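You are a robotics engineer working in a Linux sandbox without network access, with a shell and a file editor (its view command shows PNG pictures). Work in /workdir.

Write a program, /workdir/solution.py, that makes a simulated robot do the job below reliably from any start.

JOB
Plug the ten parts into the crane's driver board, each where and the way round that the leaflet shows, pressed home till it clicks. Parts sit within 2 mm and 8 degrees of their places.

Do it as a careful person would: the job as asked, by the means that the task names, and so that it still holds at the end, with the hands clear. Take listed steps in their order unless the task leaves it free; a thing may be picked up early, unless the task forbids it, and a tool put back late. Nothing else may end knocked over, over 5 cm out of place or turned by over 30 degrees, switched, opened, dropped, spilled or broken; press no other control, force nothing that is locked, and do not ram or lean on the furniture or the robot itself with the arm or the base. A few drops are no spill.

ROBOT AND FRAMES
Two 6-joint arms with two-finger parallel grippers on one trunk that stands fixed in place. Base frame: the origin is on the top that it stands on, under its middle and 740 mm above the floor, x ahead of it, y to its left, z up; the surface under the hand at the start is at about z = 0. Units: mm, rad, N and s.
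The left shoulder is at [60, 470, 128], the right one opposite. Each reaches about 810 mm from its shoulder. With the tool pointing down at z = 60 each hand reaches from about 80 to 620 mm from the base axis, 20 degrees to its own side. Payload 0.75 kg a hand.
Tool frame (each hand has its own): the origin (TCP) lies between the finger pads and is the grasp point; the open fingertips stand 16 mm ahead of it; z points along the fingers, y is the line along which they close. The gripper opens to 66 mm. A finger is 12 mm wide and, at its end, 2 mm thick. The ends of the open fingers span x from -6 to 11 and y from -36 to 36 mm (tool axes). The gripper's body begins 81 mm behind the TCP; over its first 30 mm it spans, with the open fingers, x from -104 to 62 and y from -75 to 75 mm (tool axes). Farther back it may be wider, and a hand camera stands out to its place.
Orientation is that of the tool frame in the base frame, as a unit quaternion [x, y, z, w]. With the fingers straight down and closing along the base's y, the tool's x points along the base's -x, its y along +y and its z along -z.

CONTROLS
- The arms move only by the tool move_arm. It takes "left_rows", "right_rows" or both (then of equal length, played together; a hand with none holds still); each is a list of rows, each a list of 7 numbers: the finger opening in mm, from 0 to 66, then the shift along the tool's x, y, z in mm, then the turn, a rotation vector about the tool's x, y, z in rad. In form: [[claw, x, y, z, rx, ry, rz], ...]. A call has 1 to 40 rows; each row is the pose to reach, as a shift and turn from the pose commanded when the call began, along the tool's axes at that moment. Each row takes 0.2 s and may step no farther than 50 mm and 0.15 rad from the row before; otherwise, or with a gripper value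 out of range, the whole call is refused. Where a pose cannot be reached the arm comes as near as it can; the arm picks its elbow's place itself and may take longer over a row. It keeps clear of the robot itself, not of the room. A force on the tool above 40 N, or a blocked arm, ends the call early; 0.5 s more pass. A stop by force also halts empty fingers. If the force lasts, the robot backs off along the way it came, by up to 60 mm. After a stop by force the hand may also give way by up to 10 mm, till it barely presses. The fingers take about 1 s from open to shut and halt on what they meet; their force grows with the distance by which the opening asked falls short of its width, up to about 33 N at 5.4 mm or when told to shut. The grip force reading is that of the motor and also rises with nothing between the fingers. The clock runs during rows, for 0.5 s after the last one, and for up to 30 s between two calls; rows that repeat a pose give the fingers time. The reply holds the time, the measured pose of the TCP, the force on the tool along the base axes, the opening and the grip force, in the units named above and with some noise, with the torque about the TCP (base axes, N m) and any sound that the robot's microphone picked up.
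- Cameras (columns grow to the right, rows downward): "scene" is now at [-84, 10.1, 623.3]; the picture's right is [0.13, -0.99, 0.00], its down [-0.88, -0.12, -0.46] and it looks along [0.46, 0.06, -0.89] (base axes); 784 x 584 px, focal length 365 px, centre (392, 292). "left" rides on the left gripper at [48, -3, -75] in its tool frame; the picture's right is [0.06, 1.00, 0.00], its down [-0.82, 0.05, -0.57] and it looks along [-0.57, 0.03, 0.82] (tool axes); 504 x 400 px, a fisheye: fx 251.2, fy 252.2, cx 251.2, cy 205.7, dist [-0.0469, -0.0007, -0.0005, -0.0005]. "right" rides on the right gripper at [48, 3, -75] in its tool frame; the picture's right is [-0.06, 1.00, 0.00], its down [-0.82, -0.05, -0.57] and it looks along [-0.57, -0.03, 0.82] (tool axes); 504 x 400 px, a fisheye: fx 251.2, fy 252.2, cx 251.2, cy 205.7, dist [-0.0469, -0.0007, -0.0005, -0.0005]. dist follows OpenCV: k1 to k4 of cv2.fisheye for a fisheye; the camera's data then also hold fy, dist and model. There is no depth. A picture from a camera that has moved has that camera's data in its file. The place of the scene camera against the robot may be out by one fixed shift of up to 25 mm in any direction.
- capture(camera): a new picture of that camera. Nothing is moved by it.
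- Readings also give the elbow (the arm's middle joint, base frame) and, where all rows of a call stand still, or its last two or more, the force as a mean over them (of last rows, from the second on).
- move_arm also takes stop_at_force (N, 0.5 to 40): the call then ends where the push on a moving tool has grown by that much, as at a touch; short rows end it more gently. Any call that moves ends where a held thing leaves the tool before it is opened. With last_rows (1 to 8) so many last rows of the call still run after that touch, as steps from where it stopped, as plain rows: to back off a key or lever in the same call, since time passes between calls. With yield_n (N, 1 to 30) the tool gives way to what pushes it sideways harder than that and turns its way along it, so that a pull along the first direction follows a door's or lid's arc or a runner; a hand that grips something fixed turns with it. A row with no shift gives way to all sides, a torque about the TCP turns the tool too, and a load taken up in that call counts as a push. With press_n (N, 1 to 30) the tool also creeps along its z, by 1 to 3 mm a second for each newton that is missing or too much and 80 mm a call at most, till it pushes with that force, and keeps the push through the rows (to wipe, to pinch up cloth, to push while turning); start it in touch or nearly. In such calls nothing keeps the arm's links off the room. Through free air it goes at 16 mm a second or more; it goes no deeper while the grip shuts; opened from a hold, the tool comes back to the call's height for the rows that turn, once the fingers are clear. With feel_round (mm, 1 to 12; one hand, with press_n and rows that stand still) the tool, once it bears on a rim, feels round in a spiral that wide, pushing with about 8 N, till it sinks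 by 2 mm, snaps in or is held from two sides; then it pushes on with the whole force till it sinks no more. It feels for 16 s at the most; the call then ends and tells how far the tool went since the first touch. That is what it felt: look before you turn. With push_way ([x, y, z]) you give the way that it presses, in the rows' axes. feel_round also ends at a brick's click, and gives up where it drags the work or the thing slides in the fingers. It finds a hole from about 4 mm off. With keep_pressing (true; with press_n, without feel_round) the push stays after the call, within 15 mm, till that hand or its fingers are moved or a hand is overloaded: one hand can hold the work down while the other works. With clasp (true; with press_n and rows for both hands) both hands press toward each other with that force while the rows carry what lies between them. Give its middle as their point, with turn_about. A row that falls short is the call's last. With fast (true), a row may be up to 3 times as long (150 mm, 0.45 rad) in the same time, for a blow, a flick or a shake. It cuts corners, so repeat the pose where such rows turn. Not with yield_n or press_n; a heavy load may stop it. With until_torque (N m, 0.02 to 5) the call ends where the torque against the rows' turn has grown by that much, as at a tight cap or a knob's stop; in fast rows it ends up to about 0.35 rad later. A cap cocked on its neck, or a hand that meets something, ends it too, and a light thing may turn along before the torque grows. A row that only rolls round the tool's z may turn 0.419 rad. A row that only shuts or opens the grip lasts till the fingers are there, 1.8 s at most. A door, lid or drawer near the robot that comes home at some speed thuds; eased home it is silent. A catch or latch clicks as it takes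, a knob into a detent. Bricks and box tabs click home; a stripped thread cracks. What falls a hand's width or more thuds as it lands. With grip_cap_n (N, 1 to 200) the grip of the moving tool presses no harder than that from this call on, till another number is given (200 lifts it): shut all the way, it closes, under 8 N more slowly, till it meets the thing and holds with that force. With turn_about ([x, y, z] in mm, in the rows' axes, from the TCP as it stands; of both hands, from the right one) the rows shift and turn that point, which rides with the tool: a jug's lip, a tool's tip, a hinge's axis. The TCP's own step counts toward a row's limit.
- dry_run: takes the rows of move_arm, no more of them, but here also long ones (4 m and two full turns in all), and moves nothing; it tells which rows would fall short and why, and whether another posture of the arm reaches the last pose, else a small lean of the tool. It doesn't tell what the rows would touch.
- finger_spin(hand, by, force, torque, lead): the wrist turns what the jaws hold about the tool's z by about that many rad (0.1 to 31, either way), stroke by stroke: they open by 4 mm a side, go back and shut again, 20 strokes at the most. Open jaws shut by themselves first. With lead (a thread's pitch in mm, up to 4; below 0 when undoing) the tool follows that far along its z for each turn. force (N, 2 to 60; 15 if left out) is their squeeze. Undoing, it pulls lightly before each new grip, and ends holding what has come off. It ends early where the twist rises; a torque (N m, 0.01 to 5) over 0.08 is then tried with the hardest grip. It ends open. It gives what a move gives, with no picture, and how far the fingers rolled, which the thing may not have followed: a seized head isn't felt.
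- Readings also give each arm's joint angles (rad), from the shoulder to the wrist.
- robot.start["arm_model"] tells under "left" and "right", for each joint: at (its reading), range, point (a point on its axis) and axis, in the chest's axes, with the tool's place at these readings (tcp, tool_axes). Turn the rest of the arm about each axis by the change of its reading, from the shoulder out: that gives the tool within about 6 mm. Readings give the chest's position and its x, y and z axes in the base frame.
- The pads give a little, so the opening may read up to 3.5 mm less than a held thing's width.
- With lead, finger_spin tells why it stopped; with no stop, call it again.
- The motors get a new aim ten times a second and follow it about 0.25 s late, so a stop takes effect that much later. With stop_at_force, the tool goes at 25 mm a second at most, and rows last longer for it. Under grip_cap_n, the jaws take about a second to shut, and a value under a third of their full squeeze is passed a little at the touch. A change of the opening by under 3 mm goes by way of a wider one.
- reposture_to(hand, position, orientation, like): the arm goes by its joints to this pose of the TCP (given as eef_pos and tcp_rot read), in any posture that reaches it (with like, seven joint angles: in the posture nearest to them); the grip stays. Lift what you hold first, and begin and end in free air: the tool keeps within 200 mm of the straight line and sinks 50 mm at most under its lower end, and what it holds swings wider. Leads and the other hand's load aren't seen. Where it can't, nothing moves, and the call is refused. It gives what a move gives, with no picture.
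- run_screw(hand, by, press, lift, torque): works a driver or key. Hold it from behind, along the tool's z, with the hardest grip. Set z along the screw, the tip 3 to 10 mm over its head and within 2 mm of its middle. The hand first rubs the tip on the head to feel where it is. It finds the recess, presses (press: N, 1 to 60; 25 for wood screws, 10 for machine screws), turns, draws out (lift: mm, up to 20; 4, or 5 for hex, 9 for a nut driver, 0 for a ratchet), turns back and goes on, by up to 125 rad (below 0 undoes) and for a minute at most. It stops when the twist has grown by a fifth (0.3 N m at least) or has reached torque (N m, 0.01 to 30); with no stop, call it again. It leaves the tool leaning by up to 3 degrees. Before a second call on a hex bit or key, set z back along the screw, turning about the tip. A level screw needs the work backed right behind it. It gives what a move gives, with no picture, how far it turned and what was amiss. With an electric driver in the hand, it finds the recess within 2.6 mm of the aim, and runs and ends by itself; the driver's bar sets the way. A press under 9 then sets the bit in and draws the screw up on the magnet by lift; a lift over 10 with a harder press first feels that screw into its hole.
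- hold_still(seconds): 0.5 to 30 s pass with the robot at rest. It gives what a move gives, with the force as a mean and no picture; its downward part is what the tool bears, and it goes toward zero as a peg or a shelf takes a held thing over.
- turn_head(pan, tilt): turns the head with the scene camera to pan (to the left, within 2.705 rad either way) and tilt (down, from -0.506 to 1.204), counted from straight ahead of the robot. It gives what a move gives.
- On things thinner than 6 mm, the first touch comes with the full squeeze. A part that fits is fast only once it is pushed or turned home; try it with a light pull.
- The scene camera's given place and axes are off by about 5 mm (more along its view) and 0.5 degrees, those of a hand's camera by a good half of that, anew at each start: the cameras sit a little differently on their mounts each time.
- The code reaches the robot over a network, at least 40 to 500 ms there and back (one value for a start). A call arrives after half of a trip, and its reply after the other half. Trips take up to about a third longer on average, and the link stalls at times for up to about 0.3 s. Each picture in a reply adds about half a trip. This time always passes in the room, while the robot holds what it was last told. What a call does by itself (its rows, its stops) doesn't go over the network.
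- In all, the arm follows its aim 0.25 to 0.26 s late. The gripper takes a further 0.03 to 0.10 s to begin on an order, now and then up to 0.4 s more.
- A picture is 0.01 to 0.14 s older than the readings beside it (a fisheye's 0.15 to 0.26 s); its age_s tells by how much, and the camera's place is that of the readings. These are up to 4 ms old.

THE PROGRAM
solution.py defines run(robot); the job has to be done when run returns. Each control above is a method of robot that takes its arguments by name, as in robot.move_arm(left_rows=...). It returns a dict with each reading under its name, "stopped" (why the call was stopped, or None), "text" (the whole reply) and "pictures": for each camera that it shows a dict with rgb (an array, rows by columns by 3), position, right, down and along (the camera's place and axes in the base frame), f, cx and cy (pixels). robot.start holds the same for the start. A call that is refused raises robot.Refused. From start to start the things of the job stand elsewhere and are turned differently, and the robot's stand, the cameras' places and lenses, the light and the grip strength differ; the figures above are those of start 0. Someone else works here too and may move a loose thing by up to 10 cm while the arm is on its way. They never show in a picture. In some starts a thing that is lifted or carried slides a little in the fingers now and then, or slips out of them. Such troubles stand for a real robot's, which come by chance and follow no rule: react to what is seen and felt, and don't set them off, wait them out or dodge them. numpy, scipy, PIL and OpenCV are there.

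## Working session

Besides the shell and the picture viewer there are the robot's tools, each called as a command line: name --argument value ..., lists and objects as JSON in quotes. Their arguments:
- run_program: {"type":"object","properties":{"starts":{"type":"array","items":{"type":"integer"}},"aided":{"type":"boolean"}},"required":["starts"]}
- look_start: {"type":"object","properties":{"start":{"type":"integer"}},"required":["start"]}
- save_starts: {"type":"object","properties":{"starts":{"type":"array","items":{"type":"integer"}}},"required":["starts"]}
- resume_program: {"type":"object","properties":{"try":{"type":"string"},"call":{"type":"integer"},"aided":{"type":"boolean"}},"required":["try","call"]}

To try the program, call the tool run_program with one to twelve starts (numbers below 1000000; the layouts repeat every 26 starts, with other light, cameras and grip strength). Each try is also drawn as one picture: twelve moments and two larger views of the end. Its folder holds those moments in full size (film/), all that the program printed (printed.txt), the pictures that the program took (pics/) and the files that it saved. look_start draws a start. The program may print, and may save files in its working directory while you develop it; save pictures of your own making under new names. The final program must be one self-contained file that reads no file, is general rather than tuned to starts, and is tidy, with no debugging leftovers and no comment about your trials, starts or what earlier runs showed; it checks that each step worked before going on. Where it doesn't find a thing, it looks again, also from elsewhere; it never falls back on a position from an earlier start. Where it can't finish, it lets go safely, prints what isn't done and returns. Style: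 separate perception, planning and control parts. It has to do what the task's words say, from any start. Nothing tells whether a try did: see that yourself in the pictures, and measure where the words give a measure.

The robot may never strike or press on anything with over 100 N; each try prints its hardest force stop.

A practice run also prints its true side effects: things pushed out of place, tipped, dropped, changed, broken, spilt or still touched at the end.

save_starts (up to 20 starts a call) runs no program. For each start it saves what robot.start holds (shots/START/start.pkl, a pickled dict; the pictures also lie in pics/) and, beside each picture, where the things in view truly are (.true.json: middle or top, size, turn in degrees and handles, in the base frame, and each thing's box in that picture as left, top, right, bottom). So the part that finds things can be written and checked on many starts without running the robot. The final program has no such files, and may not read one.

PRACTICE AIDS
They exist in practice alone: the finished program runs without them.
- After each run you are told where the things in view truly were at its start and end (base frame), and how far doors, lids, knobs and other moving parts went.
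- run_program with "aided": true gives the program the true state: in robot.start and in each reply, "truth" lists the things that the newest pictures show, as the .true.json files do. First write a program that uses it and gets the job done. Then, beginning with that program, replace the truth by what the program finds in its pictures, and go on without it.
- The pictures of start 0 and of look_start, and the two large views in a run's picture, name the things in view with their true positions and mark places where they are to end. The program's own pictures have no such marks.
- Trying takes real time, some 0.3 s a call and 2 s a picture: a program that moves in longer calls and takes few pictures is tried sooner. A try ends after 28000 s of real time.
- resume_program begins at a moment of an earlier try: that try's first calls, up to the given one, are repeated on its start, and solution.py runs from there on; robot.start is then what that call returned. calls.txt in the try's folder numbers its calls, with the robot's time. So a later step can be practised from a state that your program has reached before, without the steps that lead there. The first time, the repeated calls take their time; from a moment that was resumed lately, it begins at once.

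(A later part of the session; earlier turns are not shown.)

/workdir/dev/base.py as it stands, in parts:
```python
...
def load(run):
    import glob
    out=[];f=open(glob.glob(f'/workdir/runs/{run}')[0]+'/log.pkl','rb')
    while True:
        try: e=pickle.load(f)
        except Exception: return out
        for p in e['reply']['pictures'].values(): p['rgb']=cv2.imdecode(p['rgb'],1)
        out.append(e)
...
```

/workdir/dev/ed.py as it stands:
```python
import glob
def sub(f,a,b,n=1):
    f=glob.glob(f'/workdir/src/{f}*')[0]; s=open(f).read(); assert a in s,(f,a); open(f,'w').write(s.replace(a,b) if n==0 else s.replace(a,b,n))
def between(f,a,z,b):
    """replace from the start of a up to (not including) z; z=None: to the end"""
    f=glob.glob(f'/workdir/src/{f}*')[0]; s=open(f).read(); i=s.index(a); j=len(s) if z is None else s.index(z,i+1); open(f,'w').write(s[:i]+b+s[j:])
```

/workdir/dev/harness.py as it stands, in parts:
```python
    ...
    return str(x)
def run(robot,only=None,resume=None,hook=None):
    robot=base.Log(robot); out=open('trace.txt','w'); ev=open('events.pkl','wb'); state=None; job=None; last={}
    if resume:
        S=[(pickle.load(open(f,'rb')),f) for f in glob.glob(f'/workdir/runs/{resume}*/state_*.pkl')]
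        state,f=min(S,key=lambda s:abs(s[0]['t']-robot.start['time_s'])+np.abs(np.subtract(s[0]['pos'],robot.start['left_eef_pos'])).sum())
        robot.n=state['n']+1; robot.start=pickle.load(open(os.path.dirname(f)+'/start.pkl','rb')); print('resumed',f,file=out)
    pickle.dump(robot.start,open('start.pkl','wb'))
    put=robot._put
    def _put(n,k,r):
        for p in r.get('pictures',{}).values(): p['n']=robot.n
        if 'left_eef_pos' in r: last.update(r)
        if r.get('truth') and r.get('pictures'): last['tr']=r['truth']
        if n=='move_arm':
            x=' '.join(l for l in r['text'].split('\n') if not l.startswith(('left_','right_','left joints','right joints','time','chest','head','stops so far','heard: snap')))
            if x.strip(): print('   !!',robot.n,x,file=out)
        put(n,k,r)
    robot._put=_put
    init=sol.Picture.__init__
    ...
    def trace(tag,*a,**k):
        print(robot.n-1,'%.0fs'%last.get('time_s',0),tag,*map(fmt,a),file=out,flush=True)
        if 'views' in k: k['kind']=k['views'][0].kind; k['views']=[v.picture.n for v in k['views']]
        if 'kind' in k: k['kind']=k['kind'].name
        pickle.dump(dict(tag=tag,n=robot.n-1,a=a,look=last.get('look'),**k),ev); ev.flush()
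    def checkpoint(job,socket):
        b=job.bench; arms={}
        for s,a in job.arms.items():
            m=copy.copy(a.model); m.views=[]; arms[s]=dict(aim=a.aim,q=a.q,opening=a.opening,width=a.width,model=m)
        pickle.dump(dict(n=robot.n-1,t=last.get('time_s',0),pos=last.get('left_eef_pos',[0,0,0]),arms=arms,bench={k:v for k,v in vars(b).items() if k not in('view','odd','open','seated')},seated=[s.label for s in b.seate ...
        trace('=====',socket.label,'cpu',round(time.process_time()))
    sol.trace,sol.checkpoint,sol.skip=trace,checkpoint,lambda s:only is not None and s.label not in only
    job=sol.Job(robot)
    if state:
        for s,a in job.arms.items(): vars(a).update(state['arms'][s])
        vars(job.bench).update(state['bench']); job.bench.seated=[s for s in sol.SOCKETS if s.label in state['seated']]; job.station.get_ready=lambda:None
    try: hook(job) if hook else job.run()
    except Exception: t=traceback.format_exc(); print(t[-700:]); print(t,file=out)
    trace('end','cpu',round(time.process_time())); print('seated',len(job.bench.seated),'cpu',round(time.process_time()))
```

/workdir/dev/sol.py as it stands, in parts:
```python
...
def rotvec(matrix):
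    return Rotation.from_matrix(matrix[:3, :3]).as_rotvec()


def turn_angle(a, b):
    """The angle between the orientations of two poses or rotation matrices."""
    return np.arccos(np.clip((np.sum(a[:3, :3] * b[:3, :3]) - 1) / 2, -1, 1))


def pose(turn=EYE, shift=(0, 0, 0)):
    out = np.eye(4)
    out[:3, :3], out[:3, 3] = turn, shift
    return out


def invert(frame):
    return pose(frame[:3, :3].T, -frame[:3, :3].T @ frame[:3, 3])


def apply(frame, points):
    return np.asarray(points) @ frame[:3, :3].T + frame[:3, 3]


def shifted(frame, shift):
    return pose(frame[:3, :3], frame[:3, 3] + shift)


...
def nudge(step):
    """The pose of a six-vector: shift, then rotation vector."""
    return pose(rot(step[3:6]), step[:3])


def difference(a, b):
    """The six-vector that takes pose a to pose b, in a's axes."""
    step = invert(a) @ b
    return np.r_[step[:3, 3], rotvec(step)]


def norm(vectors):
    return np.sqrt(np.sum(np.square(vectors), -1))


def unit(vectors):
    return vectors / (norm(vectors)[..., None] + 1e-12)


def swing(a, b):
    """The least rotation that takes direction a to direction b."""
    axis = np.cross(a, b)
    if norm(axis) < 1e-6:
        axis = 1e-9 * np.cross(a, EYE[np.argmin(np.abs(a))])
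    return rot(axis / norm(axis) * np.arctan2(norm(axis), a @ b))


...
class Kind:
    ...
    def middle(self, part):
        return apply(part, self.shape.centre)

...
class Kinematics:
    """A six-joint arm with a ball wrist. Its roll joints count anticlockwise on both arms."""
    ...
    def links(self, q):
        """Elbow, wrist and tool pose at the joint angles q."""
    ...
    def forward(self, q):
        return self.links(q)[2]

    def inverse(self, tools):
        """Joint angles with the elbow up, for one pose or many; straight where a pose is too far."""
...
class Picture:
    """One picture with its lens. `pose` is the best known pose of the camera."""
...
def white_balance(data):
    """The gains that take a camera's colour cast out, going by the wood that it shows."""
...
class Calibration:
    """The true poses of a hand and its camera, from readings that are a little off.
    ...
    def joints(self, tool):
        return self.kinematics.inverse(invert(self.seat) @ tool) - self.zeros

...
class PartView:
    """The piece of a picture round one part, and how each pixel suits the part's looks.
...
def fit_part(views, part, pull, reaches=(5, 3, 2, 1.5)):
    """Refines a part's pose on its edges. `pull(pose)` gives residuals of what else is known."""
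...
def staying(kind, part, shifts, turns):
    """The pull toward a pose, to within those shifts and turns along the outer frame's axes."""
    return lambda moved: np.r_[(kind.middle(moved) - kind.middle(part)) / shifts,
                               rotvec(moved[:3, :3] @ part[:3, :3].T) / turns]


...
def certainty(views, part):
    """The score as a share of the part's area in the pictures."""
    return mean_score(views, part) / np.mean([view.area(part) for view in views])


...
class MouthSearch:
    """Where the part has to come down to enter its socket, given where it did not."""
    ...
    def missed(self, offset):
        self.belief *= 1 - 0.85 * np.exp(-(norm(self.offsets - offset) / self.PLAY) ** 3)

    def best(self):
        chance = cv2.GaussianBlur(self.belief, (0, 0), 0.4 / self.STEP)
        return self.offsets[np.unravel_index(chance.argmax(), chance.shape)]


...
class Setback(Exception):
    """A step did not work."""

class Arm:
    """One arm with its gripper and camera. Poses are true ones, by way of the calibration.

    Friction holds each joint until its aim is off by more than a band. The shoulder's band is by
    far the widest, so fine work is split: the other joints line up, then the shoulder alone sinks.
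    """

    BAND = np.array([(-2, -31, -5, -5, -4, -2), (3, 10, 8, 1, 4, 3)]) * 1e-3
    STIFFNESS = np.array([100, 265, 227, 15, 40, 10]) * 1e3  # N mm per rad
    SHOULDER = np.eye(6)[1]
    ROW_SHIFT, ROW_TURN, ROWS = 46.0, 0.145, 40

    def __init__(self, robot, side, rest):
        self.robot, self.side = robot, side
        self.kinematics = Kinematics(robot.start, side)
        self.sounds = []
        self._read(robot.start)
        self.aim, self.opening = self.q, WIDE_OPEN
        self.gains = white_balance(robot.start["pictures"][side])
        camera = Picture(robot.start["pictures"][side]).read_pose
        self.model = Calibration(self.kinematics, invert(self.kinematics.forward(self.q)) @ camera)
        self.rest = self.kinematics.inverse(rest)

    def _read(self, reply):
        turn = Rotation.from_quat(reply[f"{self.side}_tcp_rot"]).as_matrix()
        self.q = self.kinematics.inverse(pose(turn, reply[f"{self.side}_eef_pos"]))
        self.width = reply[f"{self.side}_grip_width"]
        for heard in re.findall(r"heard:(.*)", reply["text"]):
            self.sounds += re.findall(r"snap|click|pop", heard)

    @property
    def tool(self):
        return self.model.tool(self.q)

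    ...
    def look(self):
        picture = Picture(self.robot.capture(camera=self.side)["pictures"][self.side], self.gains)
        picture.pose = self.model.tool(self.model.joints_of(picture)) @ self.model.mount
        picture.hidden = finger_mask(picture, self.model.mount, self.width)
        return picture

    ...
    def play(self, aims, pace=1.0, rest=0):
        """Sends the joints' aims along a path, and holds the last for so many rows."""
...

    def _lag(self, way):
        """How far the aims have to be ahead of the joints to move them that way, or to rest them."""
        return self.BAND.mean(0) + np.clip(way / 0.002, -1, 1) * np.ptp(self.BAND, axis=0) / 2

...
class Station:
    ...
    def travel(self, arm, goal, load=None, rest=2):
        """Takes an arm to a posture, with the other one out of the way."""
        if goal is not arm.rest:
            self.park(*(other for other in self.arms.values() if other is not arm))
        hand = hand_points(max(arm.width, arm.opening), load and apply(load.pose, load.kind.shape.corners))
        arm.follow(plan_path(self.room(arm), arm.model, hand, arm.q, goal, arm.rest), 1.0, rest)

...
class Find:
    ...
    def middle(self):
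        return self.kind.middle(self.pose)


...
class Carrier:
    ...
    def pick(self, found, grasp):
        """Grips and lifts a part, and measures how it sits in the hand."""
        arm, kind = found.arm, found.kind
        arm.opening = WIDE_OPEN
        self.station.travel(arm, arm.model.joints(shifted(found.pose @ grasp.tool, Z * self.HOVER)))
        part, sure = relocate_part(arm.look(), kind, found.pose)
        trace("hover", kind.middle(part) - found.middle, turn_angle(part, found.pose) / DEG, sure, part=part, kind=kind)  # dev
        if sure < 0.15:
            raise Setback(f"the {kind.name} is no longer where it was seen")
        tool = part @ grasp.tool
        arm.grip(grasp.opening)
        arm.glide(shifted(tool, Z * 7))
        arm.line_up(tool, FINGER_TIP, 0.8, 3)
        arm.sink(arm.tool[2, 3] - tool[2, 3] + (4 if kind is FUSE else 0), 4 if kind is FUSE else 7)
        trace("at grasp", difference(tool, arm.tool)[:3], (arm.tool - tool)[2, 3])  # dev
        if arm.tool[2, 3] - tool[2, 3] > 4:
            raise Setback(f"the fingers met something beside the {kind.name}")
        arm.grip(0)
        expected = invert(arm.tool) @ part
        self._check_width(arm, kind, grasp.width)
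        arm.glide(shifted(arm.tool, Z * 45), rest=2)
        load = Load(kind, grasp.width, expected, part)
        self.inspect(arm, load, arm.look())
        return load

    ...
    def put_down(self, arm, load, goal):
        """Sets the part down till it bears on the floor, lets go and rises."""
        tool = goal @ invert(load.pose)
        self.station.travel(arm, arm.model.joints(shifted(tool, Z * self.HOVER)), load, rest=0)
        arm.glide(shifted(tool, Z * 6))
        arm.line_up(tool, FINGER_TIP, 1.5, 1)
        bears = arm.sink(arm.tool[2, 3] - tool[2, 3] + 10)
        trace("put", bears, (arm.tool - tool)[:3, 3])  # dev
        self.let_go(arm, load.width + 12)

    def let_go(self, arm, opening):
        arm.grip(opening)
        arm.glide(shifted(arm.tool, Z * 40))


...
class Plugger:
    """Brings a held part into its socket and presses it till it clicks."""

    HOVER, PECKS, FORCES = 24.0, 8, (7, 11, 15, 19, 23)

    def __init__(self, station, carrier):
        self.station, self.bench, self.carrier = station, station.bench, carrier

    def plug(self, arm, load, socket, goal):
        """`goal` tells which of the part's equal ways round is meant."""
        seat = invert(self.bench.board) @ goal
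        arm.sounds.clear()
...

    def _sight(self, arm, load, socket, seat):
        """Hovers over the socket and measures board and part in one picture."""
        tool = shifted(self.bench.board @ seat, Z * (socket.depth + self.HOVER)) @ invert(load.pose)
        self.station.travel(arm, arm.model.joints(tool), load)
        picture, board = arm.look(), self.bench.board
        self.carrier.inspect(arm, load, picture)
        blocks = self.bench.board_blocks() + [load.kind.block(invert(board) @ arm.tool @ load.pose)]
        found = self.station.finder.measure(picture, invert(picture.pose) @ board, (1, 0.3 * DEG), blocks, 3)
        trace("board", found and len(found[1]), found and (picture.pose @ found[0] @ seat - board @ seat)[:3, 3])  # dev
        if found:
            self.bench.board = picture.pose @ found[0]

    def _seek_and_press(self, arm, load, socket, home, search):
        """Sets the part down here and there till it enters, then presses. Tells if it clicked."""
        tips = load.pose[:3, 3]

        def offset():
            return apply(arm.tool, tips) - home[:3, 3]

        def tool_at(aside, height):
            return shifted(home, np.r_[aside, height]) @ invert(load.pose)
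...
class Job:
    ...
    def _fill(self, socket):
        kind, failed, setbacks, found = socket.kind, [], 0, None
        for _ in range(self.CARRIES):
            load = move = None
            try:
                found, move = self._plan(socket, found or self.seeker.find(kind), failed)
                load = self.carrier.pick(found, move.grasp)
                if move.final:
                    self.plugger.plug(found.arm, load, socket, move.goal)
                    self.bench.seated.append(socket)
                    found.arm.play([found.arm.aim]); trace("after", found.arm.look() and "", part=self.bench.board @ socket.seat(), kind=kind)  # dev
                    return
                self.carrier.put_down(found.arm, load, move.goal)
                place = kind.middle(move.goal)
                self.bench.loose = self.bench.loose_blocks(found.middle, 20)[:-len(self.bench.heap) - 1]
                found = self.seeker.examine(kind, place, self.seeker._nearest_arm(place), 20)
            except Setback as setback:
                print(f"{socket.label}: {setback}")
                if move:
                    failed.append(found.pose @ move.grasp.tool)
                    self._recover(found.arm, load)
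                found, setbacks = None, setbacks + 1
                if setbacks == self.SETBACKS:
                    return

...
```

```bash
cd /workdir; cat > /tmp/e.py <<'EOF'
from ed import *
between('40_','class Arm:','    def _read(','''class Arm:
    """One arm with its gripper and camera. Poses are true ones, by way of the calibration.

    Each joint sags under its aim and sticks until the aim is off by more than its friction. The
    aims allow for both, and for a bias that is learnt from where each move ends.
    """

    FRICTION = np.array([2, 16, 6.5, 1.5, 3, 1.5]) * 1e-3  # rad
    STIFFNESS = np.array([100, 265, 227, 15, 40, 10]) * 1e3  # N mm per rad
    WEIGHTS = np.array([11, 6])  # N, as if at the elbow and at the wrist
    SHOULDER = np.eye(6)[1]
    FINE = np.array([False, True, False, True, True, True])  # the joints that do fine work
    ROW_SHIFT, ROW_TURN, ROWS = 46.0, 0.145, 40

    def __init__(self, robot, side, rest):
        self.robot, self.side = robot, side
        self.kinematics = Kinematics(robot.start, side)
        self.sounds, self.bias = [], np.zeros(6)
        self._read(robot.start)
        self.aim, self.opening = self._aim_for(self.q, 0), WIDE_OPEN
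        self.gains = white_balance(robot.start["pictures"][side])
        camera = Picture(robot.start["pictures"][side]).read_pose
        self.model = Calibration(self.kinematics, invert(self.kinematics.forward(self.q)) @ camera)
        self.rest = self.kinematics.inverse(rest)

''')
between('40_','    def _lag(',None,'''    def _aim_for(self, q, way):
        """The aims that bring joints to q as they move that way, or that let them rest there."""
        elbow, wrist = (self.kinematics.links(q)[:2] - self.kinematics.shoulder) @ rot(Z * q[0])[:, 0]
        sag = np.r_[0, self.WEIGHTS @ (elbow, wrist), self.WEIGHTS[1] * (wrist - elbow), 0, 0, 0] / self.STIFFNESS
        return q - sag + self.bias + np.clip(way / 0.002, -1, 1) * self.FRICTION

    def _learn(self, shortfall):
        self.bias = np.clip(self.bias + 0.65 * np.clip(shortfall, -0.015, 0.015), -0.025, 0.025)

    def follow(self, path, pace=1.0, rest=0):
        """Goes through postures, having first taken up the joints' slack."""
        moves = [(q, way) for q, way in zip(path, np.diff([self.q, *path], axis=0)) if np.any(way)]
        if moves:
            self.play([self._aim_for(*move) for move in [(self.q, moves[0][1])] + moves], pace, rest)
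        if rest or pace < 0.5:
            self._learn(path[-1] - self.q)

    def glide(self, tool, pace=0.4, rest=0):
        """Goes to a pose nearby in a straight line."""
        start, way = self.tool, difference(self.tool, tool)
        shares = np.linspace(0, 1, 2 + int(norm(way[:3]) / (self.ROW_SHIFT * pace)))[1:]
        self.follow([self.model.joints(start @ nudge(share * way)) for share in shares], pace, rest)

    def _rates(self, q, point):
        """How a point of the tool moves, and the tool turns about the vertical, with each joint."""
        tool = self.model.tool(q)
        return np.array([np.r_[apply(moved - tool, point), rotvec(moved @ invert(tool))[2]]
                         for moved in map(self.model.tool, q + 1e-4 * np.eye(6))]).T * 1e4

    def _fine_posture(self, tool, point, height):
        """The posture, reached by the fine joints, with the tool's point so high over its place."""
        q = self.q.copy()
        for _ in range(2):
            now = self.model.tool(q)
            way = np.r_[apply(tool - now, point) + Z * height, rotvec(tool @ invert(now))[2]] * (1, 1, 1, 100)
            rates = self._rates(q, point)[:, self.FINE] * np.c_[[1, 1, 1, 100]]
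            q[self.FINE] += np.linalg.solve(rates.T @ rates + 15 ** 2 * np.eye(4), rates.T @ way)
        return q

    def lower(self, tool, point, height, hop=None):
        """Sinks till the tool's point is so high over its place in that pose, and gives its offset.

        Below that place it may come to bear on something. With `hop` it first rises that high.
        """
        def aim(level, way):
            return np.where(self.FINE, self._aim_for(self._fine_posture(tool, point, level), way), self.aim)

        down = self._fine_posture(tool, point, -2) - self._fine_posture(tool, point, 0)
        start, aims = apply(self.tool - tool, point)[2], []
        if hop is not None:
            start = hop - 1
            lifted = aim(hop, -down) - 0.004 * self.SHOULDER
            aims = [np.where(self.SHOULDER, lifted, self.aim), lifted, lifted, aim(start, down)]
        levels = np.linspace(start, height, 2 + int(abs(start - height) / 3))[1:]
        self.play(aims + [aim(level, down) for level in levels])
        offset = apply(self.tool - tool, point)
        self._learn(self._fine_posture(tool, point, height if height > 0 else offset[2]) - self.q)
        trace("    lower", height, offset, rotvec(self.tool @ invert(tool)) / DEG, (self.bias * 1e3).round(), ((self.aim - self._aim_for(self.q, 0)) * 1e3).round())  # dev
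        return offset

    def approach(self, tool, point, heights):
        """Comes down over a pose: first with all joints, then in fine steps through those heights."""
        for above in (6, 4, 2):
            over = shifted(tool, Z * (heights[0] + above))
            self.glide(over, 0.3)
            trace("    glide", apply(self.tool - over, point), rotvec(self.tool @ invert(tool)) / DEG, (self.bias * 1e3).round())  # dev
            if norm(apply(self.tool - over, point)[:2]) < 2 and turn_angle(self.tool, over) < 0.8 * DEG:
                break
        for height in heights:
            self.lower(tool, point, height)

    def press(self, point, force):
        """Pushes a point of the tool straight down with about that force."""
        self.play([self._aim_for(self.q, self.SHOULDER) - self._rates(self.q, point)[2] * force / self.STIFFNESS], 0.15)

    def grip(self, opening):
        self.opening = min(opening, WIDE_OPEN)
        self.play([self.aim], rest=1)
''')
between('43_','''        arm.grip(grasp.opening)''','''        arm.grip(0)''','''        arm.grip(grasp.opening)
        arm.approach(tool, FINGER_TIP, (3,))
        offset = arm.lower(tool, FINGER_TIP, -3 if kind is FUSE else 0)
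        trace("at grasp", difference(tool, arm.tool)[:3], offset[2])  # dev
        if offset[2] > 4:
            raise Setback(f"the fingers met something beside the {kind.name}")
''')
between('43_','''        arm.glide(shifted(tool, Z * 6))''','''        self.let_go(arm, load.width + 12)''','''        arm.approach(tool, FINGER_TIP, (3,))
        for height in (-2.5, -5.5, -8.5):
            if arm.lower(tool, FINGER_TIP, height)[2] > height + 1.3:
                break
        trace("put", (arm.tool - tool)[:3, 3])  # dev
''')
between('44_','    HOVER, PECKS','    def _sight(','''    HOVER, PECKS = 24.0, 9
    HAND_FORCES, TIP_FORCES = (7, 11, 15), (10, 15, 20, 25)

    def __init__(self, station, carrier):
        self.station, self.bench, self.carrier = station, station.bench, carrier

    def plug(self, arm, load, socket, goal):
        """`goal` tells which of the part's equal ways round is meant."""
        seat = invert(self.bench.board) @ goal
        arm.sounds.clear()
        search = None
        for _ in range(3):
            before = load.pose
            self._sight(arm, load, socket, seat)
            if search is None or norm((load.pose - before)[:3, 3]) > 0.8:
                search = MouthSearch(unit(np.cross(arm.tool[:3, 1], Z)[:2]))
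            tips, on_rim = load.pose[:3, 3], shifted(self.bench.board @ seat, Z * socket.depth) @ invert(load.pose)
            if self._enter(arm, on_rim, tips, search):
                self._press(arm, on_rim, tips, self.HAND_FORCES, socket.depth)
                self.carrier.let_go(arm, load.width + RELEASE)
                trace("released", arm.sounds)  # dev
                if not arm.latched:
                    self.press_home(arm, socket)
                return
            arm.glide(shifted(arm.tool, Z * self.HOVER))
        raise Setback(f"the {load.kind.name} does not go into {socket.label}")

''')
between('44_','    def _seek_and_press(',None,'''    def _enter(self, arm, on_rim, tips, search):
        """Sets the part down lightly here and there till it sinks in. Tells if it did."""
        arm.approach(shifted(on_rim, np.r_[search.best(), 0]), tips, (6, 4, 2))
        for peck in range(self.PECKS):
            aside = np.r_[search.best(), 0]
            offset = aside + arm.lower(shifted(on_rim, aside), tips, -3.5, 4 if peck else None)
            if -2.5 < offset[2] < -0.9:
                offset = aside + arm.lower(shifted(on_rim, aside), tips, -6)
            trace("peck", aside[:2], offset, arm.sounds, tool=arm.tool)  # dev
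            if arm.latched or (offset[2] < -2.5 and norm(offset[:2]) < 2.6):
                return True
            search.missed(offset[:2])
        return False

    @staticmethod
    def _press(arm, tool, point, forces, travel):
        """Presses ever harder till the part clicks or the hand strays from that pose; then eases off."""
        for force in forces:
            offset = apply(arm.tool - tool, point)
            if arm.latched or offset[2] < -travel - 3 or norm(offset[:2]) > 4:
                break
            arm.press(point, force)
            trace("  press", force, apply(arm.tool - tool, point), rotvec(arm.tool @ invert(tool)) / DEG, arm.sounds)  # dev
        arm.press(point, 1)

    def press_home(self, arm, socket):
        """Presses on the top of a part that stands in its socket, with the tips of the shut fingers."""
        top = max(piece.high[2] for piece in socket.kind.shape.solids if np.all(piece.low[:2] * piece.high[:2] < 0))
        upright = swing(arm.tool[:3, 2], -Z) @ arm.tool[:3, :3]
        tool = pose(upright, apply(self.bench.board @ socket.seat(), Z * top)) @ pose(shift=-FINGER_TIP)
        self.station.travel(arm, arm.model.joints(shifted(tool, Z * 35)))
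        arm.grip(0)
        arm.approach(tool, FINGER_TIP, (socket.depth + 1,))
        arm.lower(tool, FINGER_TIP, -2)
        self._press(arm, tool, FINGER_TIP, self.TIP_FORCES, 0)
        arm.glide(shifted(arm.tool, Z * 35))
        trace("pressed on top", arm.sounds)  # dev
''')
sub('45_','''found.arm.play([found.arm.aim]); trace("after", found.arm.look() and "", part=self.bench.board @ socket.seat(), kind=kind)  # dev''',
 '''found.arm.grip(66); seat = self.bench.board @ socket.seat(); p = found.arm.look(); v = PartView(p, p.pose, kind, kind.middle(seat), 8); f = fit_part([v], seat, staying(kind, seat, (0.5, 0.5, 3), np.array([3, 3, 2]) * DEG)); trace("after", (f - seat)[:3, 3], turn_angle(f, seat) / DEG, certainty([v], f), found.arm.sounds, part=f, kind=kind)  # dev''')
EOF
./py /tmp/e.py
python3 - <<'EOF'
s=open('/workdir/dev/harness.py').read()
s=s.replace("def run(robot,only=None,resume=None,hook=None):","class Limit(BaseException): pass\ndef run(robot,only=None,resume=None,hook=None,limit=700,setup=None):")
s=s.replace("""            if x.strip(): print('   !!',robot.n,x,file=out)
        put(n,k,r)""","""            if x.strip(): print('   !!',robot.n,x,file=out)
        put(n,k,r)
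        if robot.n>n0+limit: raise Limit""")
s=s.replace("    put=robot._put\n","    put=robot._put; n0=robot.n\n")
s=s.replace("'stops so far','heard: snap'","'stops so far','heard: snap','heard: pop'")
s=s.replace("    job=sol.Job(robot)\n","    if setup: exec(setup,vars(sol))\n    job=sol.Job(robot)\n")
s=s.replace("    except Exception: t=","    except Limit: print('call limit')\n    except Exception: t=")
s=s.replace("aim=a.aim,q=a.q,","aim=a.aim,bias=a.bias,q=a.q,")
s=s.replace("    sol.trace,sol.checkpoint","    def pr(*a): print(*a); trace('PRINT',*a)\n    sol.print=pr\n    sol.trace,sol.checkpoint")
open('/workdir/dev/harness.py','w').write(s)
EOF
./mk "limit=210,setup='Job.SETBACKS=1'"
```

```text
(no output)
```

run_program --starts '[12,14,1,6]' --aided true

```text
start 12: the program ran to its end; ended at 309 s after 211 calls; force stops 0; side effects: none; picture: runs/013_start12/film.png
truly, at the start (base frame, mm): processor module middle [324.0, 50.0, 15.0], turned -151.0 degrees; amplifier module middle [340.0, -30.0, 18.0], turned 92.0 degrees; amplifier module middle [222.0, -120.0, 12.0], turned -82.0 degrees; display module middle [431.0, 59.0, 14.0], turned 161.0 degrees; plug-in relay middle [478.0, -152.0, 14.0], turned 2.0 degrees; plug-in relay middle [272.0, 73.0, 20.0], turned -103.0 degrees; flat fuse middle [484.0, 116.0, 3.0], turned 99.0 degrees; short terminal plug middle [225.0, 91.0, 11.0], turned -59.0 degrees; long terminal plug middle [174.0, 25.0, 11.0], turned 45.0 degrees; speed knob middle [366.0, -116.0, 14.0], turned -156.0 degrees; socketed circuit board middle [360.0, 225.0, 17.0], turned -90.0 degrees; leaflet middle [622.0, 171.0, 133.0], turned -87.0 degrees; antistatic parts board middle [360.0,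 -35.0, 6.0], turned -90.0 degrees; blue club t-shirt middle [305.0, -315.0, 31.0], its own corners (two of the hem, then the upper outer ends) [[301.0, -311.0, 31.0], [307.0, -329.0, 1.0], [326.0, -258.0, 1.0], [361.0, -409.0, 1.0]], the middle of its top edge [374.0, -319.0, 2.0], 19% lying open
truly, at the end (base frame, mm): processor module middle [332.0, 286.0, 29.0], turned -90.0 degrees; amplifier module middle [332.0, 203.0, 32.0], turned -90.0 degrees; amplifier module middle [332.0, 237.0, 32.0], turned -90.0 degrees; display module middle [360.0, 159.0, 28.0], turned -90.0 degrees; plug-in relay middle [478.0, -152.0, 14.0], turned 2.0 degrees; plug-in relay middle [272.0, 73.0, 20.0], turned -103.0 degrees; flat fuse middle [484.0, 116.0, 3.0], turned 99.0 degrees; short terminal plug middle [225.0, 91.0, 11.0], turned -59.0 degrees; long terminal plug middle [174.0, 25.0, 11.0], turned 45.0 degrees; speed knob middle [366.0, -116.0, 14.0], turned -156.0 degrees; leaflet middle [622.0, 171.0, 133.0], turned -87.0 degrees; socketed circuit board middle [360.0, 225.0, 17.0], turned -90.0 degrees; blue club t-shirt middle [305.0, -315.0, 31.0], its own corners (two of the hem, then the upper outer ends) [[301.0, -311.0, 31.0], [307.0, -329.0, 1.0], [326.0, -258.0, 1.0], [361.0, -409.0, 1.0]], the middle of its top edge [374.0, -319.0, 2.0], 19% lying open; antistatic parts board middle [360.0, -35.0, 6.0], turned -90.0 degrees
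call limit
seated 4 cpu 16

start 14: the program ran to its end; ended at 302 s after 211 calls; force stops 0; side effects: none; picture: runs/013_start14/film.png
truly, at the start (base frame, mm): processor module middle [293.0, -47.0, 15.0], turned -178.0 degrees; amplifier module middle [226.0, 83.0, 12.0], turned -130.0 degrees; amplifier module middle [307.0, -209.0, 12.0], turned -9.0 degrees; display module middle [216.0, 23.0, 8.0], turned -154.0 degrees; plug-in relay middle [262.0, -111.0, 20.0], turned -154.0 degrees; plug-in relay middle [239.0, -180.0, 14.0], turned -166.0 degrees; flat fuse middle [375.0, -86.0, 9.0], turned 85.0 degrees; short terminal plug middle [199.0, -46.0, 11.0], turned -60.0 degrees; long terminal plug middle [401.0, -142.0, 17.0], turned 26.0 degrees; speed knob middle [487.0, 142.0, 8.0], turned -93.0 degrees; blue club t-shirt middle [305.0, -315.0, 31.0], its own corners (two of the hem, then the upper outer ends) [[301.0, -311.0, 31.0], [307.0, -329.0, 1.0], [326.0, -258.0, 1.0], [361.0, -409.0, 1.0]], the middle of its top edge [373.0, -320.0, 2.0], 19% lying open; antistatic parts board middle [360.0, -35.0, 6.0], turned -90.0 degrees; socketed circuit board middle [360.0, 225.0, 17.0], turned -90.0 degrees; leaflet middle [617.0, 99.0, 133.0], turned -91.0 degrees
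truly, at the end (base frame, mm): processor module middle [332.0, 286.0, 29.0], turned -90.0 degrees; amplifier module middle [332.0, 203.0, 32.0], turned -90.0 degrees; amplifier module middle [332.0, 237.0, 32.0], turned -89.0 degrees; display module middle [360.0, 159.0, 28.0], turned -90.0 degrees; plug-in relay middle [239.0, -180.0, 14.0], turned -166.0 degrees; flat fuse middle [156.0, 59.0, 3.0], turned 180.0 degrees; short terminal plug middle [199.0, -46.0, 11.0], turned -60.0 degrees; long terminal plug middle [401.0, -142.0, 17.0], turned 26.0 degrees; speed knob middle [487.0, 142.0, 8.0], turned -93.0 degrees; socketed circuit board middle [360.0, 225.0, 17.0], turned -90.0 degrees; antistatic parts board middle [360.0, -35.0, 6.0], turned -90.0 degrees; yellow duster middle [285.0, 758.0, 16.0], its own corners [[377.0, 855.0, 18.0], [365.0, 799.0, 16.0], [195.0, 679.0, 1.0], [239.0, 832.0, 1.0]], 33% lying open; blue club t-shirt middle [305.0, -315.0, 31.0], its own corners (two of the hem, then the upper outer ends) [[301.0, -311.0, 31.0], [307.0, -329.0, 1.0], [326.0, -258.0, 1.0], [361.0, -409.0, 1.0]], the middle of its top edge [373.0, -320.0, 2.0], 19% lying open; leaflet middle [617.0, 99.0, 133.0], turned -91.0 degrees
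call limit
seated 4 cpu 16

start 1: the program ran to its end; ended at 365 s after 211 calls; force stops 0; side effects: none; picture: runs/013_start1/film.png
truly, at the start (base frame, mm): processor module middle [166.0, -77.0, 9.0], turned -85.0 degrees; amplifier module middle [442.0, -111.0, 12.0], turned 64.0 degrees; amplifier module middle [388.0, -128.0, 18.0], turned 5.0 degrees; display module middle [174.0, 4.0, 8.0], turned 77.0 degrees; plug-in relay middle [258.0, -207.0, 14.0], turned 162.0 degrees; plug-in relay middle [434.0, 56.0, 14.0], turned 33.0 degrees; flat fuse middle [390.0, 32.0, 9.0], turned 100.0 degrees; short terminal plug middle [266.0, 26.0, 17.0], turned -25.0 degrees; long terminal plug middle [403.0, -188.0, 11.0], turned 135.0 degrees; speed knob middle [323.0, 40.0, 14.0], turned 176.0 degrees; blue club t-shirt middle [255.0, -315.0, 31.0], its own corners (two of the hem, then the upper outer ends) [[251.0, -311.0, 31.0], [257.0, -329.0, 1.0], [276.0, -258.0, 1.0], [311.0, -409.0, 1.0]], the middle of its top edge [324.0, -319.0, 2.0], 19% lying open; socketed circuit board middle [310.0, 225.0, 17.0], turned -90.0 degrees; antistatic parts board middle [310.0, -35.0, 6.0], turned -90.0 degrees; leaflet middle [572.0, 136.0, 133.0], turned -91.0 degrees
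truly, at the end (base frame, mm): processor module middle [282.0, 286.0, 29.0], turned -90.0 degrees; amplifier module middle [282.0, 203.0, 32.0], turned -90.0 degrees; amplifier module middle [282.0, 237.0, 32.0], turned -90.0 degrees; display module middle [310.0, 159.0, 28.0], turned -90.0 degrees; plug-in relay middle [258.0, -207.0, 14.0], turned 162.0 degrees; plug-in relay middle [434.0, 56.0, 14.0], turned 33.0 degrees; flat fuse middle [390.0, 32.0, 9.0], turned 100.0 degrees; short terminal plug middle [266.0, 26.0, 17.0], turned -25.0 degrees; long terminal plug middle [403.0, -188.0, 11.0], turned 135.0 degrees; speed knob middle [323.0, 40.0, 14.0], turned 176.0 degrees; antistatic parts board middle [310.0, -35.0, 6.0], turned -90.0 degrees; blue club t-shirt middle [255.0, -315.0, 31.0], its own corners (two of the hem, then the upper outer ends) [[251.0, -311.0, 31.0], [257.0, -329.0, 1.0], [276.0, -258.0, 1.0], [311.0, -409.0, 1.0]], the middle of its top edge [324.0, -319.0, 2.0], 19% lying open; socketed circuit board middle [310.0, 225.0, 17.0], turned -90.0 degrees; leaflet middle [572.0, 136.0, 133.0], turned -91.0 degrees
call limit
seated 4 cpu 16

start 6: the program ran to its end; ended at 350 s after 211 calls; force stops 0; side effects: none; picture: runs/013_start6/film.png
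truly, at the start (base frame, mm): processor module middle [247.0, -44.0, 15.0], turned -111.0 degrees; amplifier module middle [373.0, -132.0, 18.0], turned -84.0 degrees; amplifier module middle [149.0, -119.0, 12.0], turned -113.0 degrees; display module middle [442.0, -44.0, 14.0], turned 82.0 degrees; plug-in relay middle [314.0, -148.0, 20.0], turned 56.0 degrees; plug-in relay middle [393.0, -194.0, 14.0], turned 51.0 degrees; flat fuse middle [488.0, 38.0, 3.0], turned -114.0 degrees; short terminal plug middle [310.0, 44.0, 17.0], turned 85.0 degrees; long terminal plug middle [310.0, -29.0, 17.0], turned 159.0 degrees; speed knob middle [245.0, 59.0, 14.0], turned 113.0 degrees; socketed circuit board middle [360.0, 225.0, 17.0], turned -90.0 degrees; antistatic parts board middle [350.0, -36.0, 6.0], turned -90.0 degrees; blue club t-shirt middle [305.0, -315.0, 31.0], its own corners (two of the hem, then the upper outer ends) [[301.0, -311.0, 31.0], [307.0, -329.0, 1.0], [326.0, -258.0, 1.0], [361.0, -409.0, 1.0]], the middle of its top edge [373.0, -320.0, 2.0], 19% lying open; leaflet middle [628.0, 128.0, 133.0], turned -90.0 degrees
truly, at the end (base frame, mm): processor module middle [332.0, 286.0, 29.0], turned -90.0 degrees; amplifier module middle [332.0, 237.0, 32.0], turned -90.0 degrees; amplifier module middle [332.0, 203.0, 32.0], turned -90.0 degrees; display module middle [360.0, 159.0, 28.0], turned -90.0 degrees; plug-in relay middle [314.0, -148.0, 20.0], turned 56.0 degrees; plug-in relay middle [393.0, -194.0, 14.0], turned 51.0 degrees; flat fuse middle [488.0, 38.0, 3.0], turned -114.0 degrees; short terminal plug middle [310.0, 44.0, 17.0], turned 85.0 degrees; long terminal plug middle [310.0, -29.0, 17.0], turned 159.0 degrees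; speed knob middle [245.0, 59.0, 14.0], turned 113.0 degrees; antistatic parts board middle [350.0, -36.0, 6.0], turned -90.0 degrees; leaflet middle [628.0, 128.0, 133.0], turned -90.0 degrees; blue club t-shirt middle [305.0, -315.0, 31.0], its own corners (two of the hem, then the upper outer ends) [[301.0, -311.0, 31.0], [307.0, -329.0, 1.0], [326.0, -258.0, 1.0], [361.0, -409.0, 1.0]], the middle of its top edge [373.0, -320.0, 2.0], 19% lying open; socketed circuit board middle [360.0, 225.0, 17.0], turned -90.0 degrees
call limit
seated 4 cpu 17
```

```bash
cd /workdir; grep -v " cal " runs/013_start14/trace.txt | cut -c1-150 | head -90; for s in 12 1 6; do echo $s; grep -E "peck|press|released|after|PRINT|!!" runs/013_start$s/trace.txt | cut -c1-110; done
```

```text
36 68s ===== CPU cpu 6
42 79s examine processor module left [302 -48.0 8.0] [303 -42.5 14.6] [-0.00 -0.00 1.00] 0.72 0.36
42 79s plan left final [0.00 0.00 1.00] w 20 along [0.00 0.00 -1.00] [0.00 0.00 -1.00]
44 85s hover [0.47 0.73 0.04] 0.12 0.71
46 88s     glide [-1.93 1.83 -3.9] [0.34 0.10 -0.13] [2.00 -3.0 -6.0 -1.00 7.0 5.0]
47 89s     glide [-0.30 0.89 2.66] [0.35 0.09 -0.08] [2.00 -4.0 1.00 -1.00 -3.0 4.0]
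48 90s     lower 3 [1.81 -0.95 7.1] [-0.21 -0.01 -0.10] [2.00 1.00 1.00 -5.0 -0.00 3.0] [-1.00 19.0 -3.0 6.0 -1.00 -4.0]
49 91s     lower 0 [-1.08 -0.21 -1.82] [0.37 0.90 -0.12] [2.00 1.00 1.00 -2.00 -1.00 2.00] [-1.00 13.0 -4.0 1.00 -1.00 -1.00]
49 91s at grasp [-0.84 0.28 1.78] -1.82
52 94s held 19.0 [-0.70 -0.48 -0.25] 0.77 [-0.38 -0.51 -0.77] 0.77
54 98s held 19.0 [-0.18 -0.04 -0.16] 0.81 [0.25 -0.06 -0.64] 0.82
54 98s board 10 [-0.27 0.49 0.04]
55 99s     glide [0.77 2.19 0.38] [-0.07 -0.12 -0.12] [-2.00 -10.0 3.0 -2.00 1.00 -4.0]
56 100s     glide [-0.37 1.79 0.24] [-0.06 0.20 -0.13] [-6.0 -8.0 1.00 1.00 -1.00 -10.0]
57 101s     lower 6 [-0.55 -1.09 7.6] [0.07 0.20 -0.23] [-6.0 -5.0 1.00 5.0 -2.00 -15.0] [5.0 16.0 -0.00 -14.0 -7.0 15.0]
58 102s     lower 4 [0.51 0.71 5.2] [0.59 -0.06 0.56] [-6.0 -3.0 1.00 2.00 -3.0 -7.0] [5.0 19.0 -3.0 -2.00 1.00 5.0]
59 103s     lower 2 [0.26 0.93 0.17] [0.93 0.59 0.54] [-6.0 -6.0 1.00 -2.00 -2.00 1.00] [4.0 12.0 -1.00 -0.00 -6.0 2.00]
60 104s     lower -3.5 [-0.94 -0.42 -4.1] [0.78 1.09 0.20] [-6.0 -6.0 1.00 1.00 -4.0 2.00] [5.0 16.0 -3.0 0.00 -0.00 2.00]
60 104s peck [0.00 0.00] [-0.94 -0.42 -4.1] []
61 105s   press 7 [-0.77 0.00 -5.8] [0.86 1.17 0.03] []
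62 106s   press 11 [-0.69 0.12 -5.8] [1.02 1.00 -0.22] []
63 107s   press 15 [-0.69 0.12 -5.9] [1.01 1.00 -0.22] []
66 110s released []
69 114s     glide [0.27 -0.93 1.16] [0.05 -0.05 -0.46] [-0.00 -7.0 7.0 -3.0 -7.0 3.0]
70 115s     lower 7.0 [-0.87 0.34 5.4] [0.52 0.59 0.14] [-0.00 -10.0 7.0 -2.00 -9.0 4.0] [1.00 20.0 -0.00 2.00 8.0 -1.00]
71 116s     lower -2 [0.79 -1.25 -0.22] [0.50 0.60 0.03] [-0.00 -10.0 7.0 -0.00 -5.0 3.0] [2.00 21.0 0.00 -1.00 -4.0 1.00]
73 118s pressed on top ['snap']
75 120s after [-0.02 0.01 -0.04] 1.27 0.95 ['snap']
75 120s ===== SLEW cpu 8
81 130s examine amplifier module right [316 -206 8.0] [320 -204 12.1] [-0.00 -0.00 1.00] 0.62 0.29
81 130s plan right [308 12.0 17.7] [-0.00 0.00 1.00] w 22 along [0.00 0.00 -1.00] [-0.00 -0.00 -1.00]
83 132s hover [-0.61 -0.38 0.02] 0.55 0.66
85 135s     glide [-1.35 -1.77 -0.63] [0.12 0.13 0.21] [0.00 -1.00 -4.0 -1.00 -0.00 1.00]
86 136s     glide [-0.70 -0.62 -1.11] [-0.03 0.30 0.21] [1.00 -3.0 -5.0 -4.0 -0.00 6.0]
87 137s     lower 3 [0.76 1.72 3.1] [0.19 0.04 0.21] [1.00 -2.00 -5.0 -6.0 5.0 10.0] [1.00 14.0 -4.0 3.0 -4.0 -2.00]
88 138s     lower 0 [1.01 0.48 -0.08] [-0.62 0.10 -0.44] [1.00 -2.00 -5.0 -4.0 8.0 4.0] [-1.00 13.0 -1.00 6.0 -6.0 -8.0]
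88 138s at grasp [-0.80 -0.96 0.11] -0.08
91 141s held 21.1 [0.78 -0.79 0.10] 0.60 [0.83 -0.78 -0.03] 0.60
93 144s     glide [-1.61 1.64 6.4] [0.21 -0.15 -0.27] [-3.0 -3.0 7.0 -2.00 -6.0 -4.0]
94 145s     glide [-0.06 -0.39 2.00] [0.21 -0.15 -0.28] [-3.0 2.00 2.00 -2.00 -3.0 -7.0]
95 146s     lower 3 [0.67 -0.37 3.1] [0.05 -0.11 0.22] [-3.0 2.00 2.00 1.00 -3.0 -5.0] [-1.00 17.0 2.00 -1.00 -1.00 3.0]
96 147s     lower -2.50 [1.20 0.32 -0.49] [0.11 -0.21 0.22] [-3.0 2.00 2.00 4.0 -1.00 -4.0] [-1.00 20.0 1.00 2.00 -2.00 1.00]
96 147s put [1.13 0.30 -0.48]
103 160s examine amplifier module left [310 20.0 17.7] [308 14.5 17.4] [-0.00 -0.00 1.00] 0.65 0.31
103 160s plan left final [0.00 -0.00 1.00] w 17 along [0.00 0.00 -1.00] [-0.00 -0.00 -1.00]
105 162s hover [0.12 0.08 -0.02] 0.42 0.77
107 165s     glide [1.57 0.14 1.20] [-0.15 -0.21 -0.22] [-3.0 -4.0 2.00 2.00 -1.00 -7.0]
108 166s     lower 3 [-0.12 1.20 0.84] [0.33 0.26 0.32] [-3.0 -6.0 2.00 0.00 -3.0 -3.0] [-1.00 19.0 -2.00 -2.00 6.0 3.0]
109 167s     lower 0 [0.10 -1.27 0.17] [-0.21 0.06 0.20] [-3.0 -6.0 2.00 2.00 1.00 -1.00] [0.00 16.0 -2.00 -2.00 -1.00 3.0]
109 167s at grasp [-0.70 -0.99 -0.17] 0.17
112 170s held 16.1 [-0.06 -2.05 0.04] 0.55 [-0.14 -2.05 0.14] 0.55
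114 173s held 16.1 [0.03 -0.05 0.04] 0.47 [-0.06 -0.03 0.39] 0.48
114 173s board 27 [-0.01 -0.04 -0.34]
115 174s     glide [-0.63 0.32 0.35] [-0.27 -0.04 -0.09] [-4.0 -5.0 0.00 3.0 -2.00 0.00]
116 176s     lower 6 [-0.02 -1.06 5.0] [0.03 0.12 -0.29] [-4.0 -7.0 0.00 6.0 1.00 -5.0] [2.00 15.0 4.0 -5.0 -1.00 4.0]
117 176s     lower 4 [0.38 0.42 4.1] [0.72 -0.14 0.19] [-4.0 -7.0 0.00 4.0 1.00 -2.00] [5.0 16.0 4.0 -8.0 -3.0 9.0]
118 177s     lower 2 [-0.37 0.58 1.42] [0.88 0.19 0.26] [-4.0 -8.0 0.00 4.0 -1.00 2.00] [6.0 16.0 3.0 -1.00 -3.0 2.00]
119 178s     lower -3.5 [0.46 -0.35 -1.26] [0.96 0.11 0.00] [-4.0 -8.0 0.00 3.0 1.00 2.00] [7.0 21.0 4.0 -3.0 -6.0 3.0]
120 179s     lower -6 [-0.64 0.18 -5.5] [1.29 0.59 -0.10] [-4.0 -8.0 0.00 4.0 -1.00 0.00] [7.0 18.0 3.0 0.00 -3.0 -0.00]
120 179s peck [0.00 0.00] [-0.64 0.18 -5.5] []
121 180s   press 7 [-0.81 -0.34 -6.3] [1.36 0.51 -0.10] ['snap']
124 183s released ['snap']
126 185s after [0.13 0.21 1.03] 0.84 0.74 ['snap']
126 185s ===== HOIST cpu 11
132 194s examine amplifier module left [234 88 8.0] [234 86 12.2] [-0.00 -0.00 1.00] 0.34 0.46
132 194s plan left final [0.00 0.00 1.00] w 17 along [0.00 0.00 -1.00] [-0.00 0.00 -1.00]
134 199s hover [0.63 0.33 0.01] 0.42 0.70
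136 201s     glide [-0.05 0.30 2.46] [-0.06 0.06 -0.01] [0.00 -3.0 3.0 -0.00 -4.0 2.00]
137 202s     lower 3 [-0.31 1.55 2.18] [0.67 0.39 -0.05] [0.00 -4.0 3.0 -1.00 -8.0 2.00] [1.00 17.0 4.0 1.00 -2.00 -2.00]
138 203s     lower 0 [-0.78 -0.58 -0.03] [0.26 0.47 -0.06] [0.00 -4.0 3.0 2.00 -7.0 -0.00] [2.00 16.0 4.0 -0.00 -2.00 1.00]
138 203s at grasp [-0.92 -0.09 0.03] -0.03
141 206s held 16.1 [-0.11 -0.03 0.16] 0.50 [-0.50 -0.01 1.21] 0.53
143 209s held 16.1 [0.04 -0.04 0.04] 0.45 [-0.27 0.06 0.91] 0.47
143 209s board 28 [0.04 -0.11 -0.10]
144 211s     glide [-1.09 1.51 0.04] [0.15 0.30 0.11] [0.00 -4.0 3.0 2.00 -7.0 -2.00]
145 212s     lower 6 [-0.07 0.32 4.3] [0.13 0.32 0.15] [0.00 -7.0 3.0 1.00 -6.0 0.00] [0.00 17.0 1.00 -1.00 3.0 1.00]
146 213s     lower 4 [-0.18 0.04 2.84] [0.28 0.31 0.22] [0.00 -9.0 3.0 1.00 -6.0 3.0] [2.00 15.0 1.00 -4.0 -3.0 5.0]
147 213s     lower 2 [0.36 0.01 2.65] [0.20 0.24 0.06] [0.00 -8.0 3.0 0.00 -6.0 4.0] [1.00 17.0 1.00 1.00 -2.00 -1.00]
148 214s     lower -3.5 [1.87 -1.00 -0.25] [0.03 0.09 0.20] [0.00 -8.0 3.0 -1.00 0.00 7.0] [-0.00 24.0 1.00 1.00 -4.0 -0.00]
148 214s peck [0.00 0.00] [1.87 -1.00 -0.25] []
149 216s     lower -3.5 [-0.30 -0.29 -1.21] [0.21 0.56 -0.12] [0.00 -8.0 3.0 0.00 0.00 5.0] [1.00 23.0 -1.00 -0.00 -3.0 0.00]
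150 218s     lower -6 [-0.31 -0.50 -1.71] [0.21 0.57 -0.05] [0.00 -8.0 3.0 2.00 1.00 3.0] [1.00 27.0 -2.00 0.00 -8.0 -0.00]
150 218s peck [0.00 0.00] [-0.31 -0.50 -1.71] []
151 219s     lower -3.5 [0.58 1.40 -0.34] [0.70 0.39 -0.36] [0.00 -8.0 3.0 -3.0 -1.00 2.00] [-0.00 23.0 0.00 -0.00 -10.0 -3.0]
151 219s peck [0.15 0.30] [0.73 1.70 -0.34] []
152 221s     lower -3.5 [1.07 0.46 0.63] [0.29 0.32 -0.11] [0.00 -8.0 3.0 -6.0 0.00 2.00] [-2.00 26.0 1.00 1.00 -8.0 -3.0]
152 221s peck [0.15 0.30] [1.22 0.76 0.63] []
153 223s     lower -3.5 [-1.54 -0.39 -0.67] [0.07 0.89 0.04] [0.00 -8.0 3.0 -2.00 -2.00 0.00] [-1.00 26.0 -3.0 1.00 -3.0 1.00]
153 223s peck [0.00 0.30] [-1.54 -0.09 -0.67] []
154 225s     lower -3.5 [-0.47 -0.43 -3.2] [0.37 0.73 -0.05] [0.00 -8.0 3.0 0.00 -2.00 -1.00] [1.00 16.0 -1.00 -2.00 -6.0 2.00]
12
58 103s peck [0.00 0.00] [0.79 -0.54 -3.6] []
59 104s   press 7 [-0.27 0.21 -5.5] [0.44 1.24 0.11] []
60 105s   press 11 [0.48 -0.16 -6.5] [0.43 1.08 0.09] ['snap']
63 108s released ['snap']
65 110s after [0.40 0.02 0.49] 1.64 0.91 ['snap']
97 160s peck [0.00 0.00] [0.21 -0.63 -3.0] []
98 161s   press 7 [-0.16 0.61 -4.1] [0.47 1.52 -0.41] []
99 162s   press 11 [-0.05 0.59 -4.3] [0.62 1.16 -0.71] []
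100 163s   press 15 [-0.10 0.69 -4.5] [0.86 1.02 -1.17] []
103 166s released []
110 175s pressed on top ['snap']
112 177s after [-0.04 0.03 1.25] 0.26 0.69 ['snap']
155 235s peck [0.00 0.00] [-0.32 -0.31 -4.9] []
156 236s   press 7 [-0.13 -0.36 -5.0] [0.47 1.14 -0.45] []
157 237s   press 11 [-0.14 -0.36 -5.1] [0.47 1.14 -0.45] []
158 237s   press 15 [-0.14 -0.36 -5.2] [0.47 1.14 -0.46] []
161 241s released []
168 249s pressed on top ['snap']
170 251s after [0.13 0.11 1.06] 0.58 0.49 ['snap']
193 284s peck [0.00 0.00] [0.26 -0.21 -5.2] []
194 285s   press 7 [-0.16 0.32 -7.0] [0.44 0.58 0.10] ['snap']
197 289s released ['snap']
199 290s after [-0.23 0.09 0.60] 0.60 0.56 ['snap']
1
60 118s peck [0.00 0.00] [-0.80 -0.20 -3.3] []
61 120s   press 7 [-1.19 -0.19 -4.9] [1.09 1.29 -0.21] []
62 121s   press 11 [-1.20 -0.49 -6.5] [1.09 1.29 -0.05] ['snap']
65 126s released ['snap']
67 127s after [0.08 0.13 0.53] 1.24 0.93 ['snap']
110 196s peck [0.00 0.00] [-0.78 0.05 -5.4] []
111 197s   press 7 [-0.86 -0.07 -6.5] [1.04 0.81 0.08] ['snap']
114 202s released ['snap']
116 204s after [-0.00 0.04 0.64] 0.56 0.67 ['snap']
159 274s peck [0.00 0.00] [-0.64 -0.15 -5.9] ['snap']
162 279s released ['snap', 'pop']
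169 288s pressed on top ['snap', 'pop', 'snap']
171 290s after [0.24 0.17 1.44] 0.66 0.58 ['snap', 'pop', 'snap']
194 336s peck [0.00 0.00] [-0.21 0.25 -5.3] []
195 338s   press 7 [-0.22 0.00 -6.2] [0.93 0.50 -0.15] ['snap']
198 342s released ['snap']
200 343s after [-0.10 -0.07 0.65] 0.29 0.57 ['snap']
6
60 113s peck [0.00 0.00] [-0.23 -0.31 -5.0] []
61 114s   press 7 [-0.49 -0.27 -6.4] [1.04 0.62 0.24] ['snap']
64 118s released ['snap']
66 119s after [0.02 -0.15 -0.15] 0.85 0.99 ['snap']
108 185s peck [0.00 0.00] [-0.24 -0.28 -4.6] []
109 186s   press 7 [-0.53 -0.17 -5.4] [1.10 0.43 0.05] []
110 187s   press 11 [-0.43 -0.06 -5.4] [1.10 0.43 0.05] []
111 188s   press 15 [-0.49 -0.07 -5.4] [1.18 0.35 0.05] []
114 191s released []
121 201s pressed on top ['snap']
123 203s after [0.06 0.02 0.97] 0.12 0.72 ['snap']
150 249s peck [0.00 0.00] [-0.11 0.53 -3.4] []
151 250s   press 7 [0.25 0.89 -4.4] [1.08 0.84 -0.30] ['snap']
154 254s released ['snap']
156 256s after [0.34 0.15 0.59] 0.78 0.60 ['snap']
198 331s peck [0.00 0.00] [-0.45 -0.38 -3.7] []
199 332s   press 7 [-0.51 -0.27 -6.1] [0.53 0.98 -0.03] ['snap']
202 336s released ['snap']
204 337s after [-0.06 -0.29 -0.04] 0.94 0.57 ['snap']
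```

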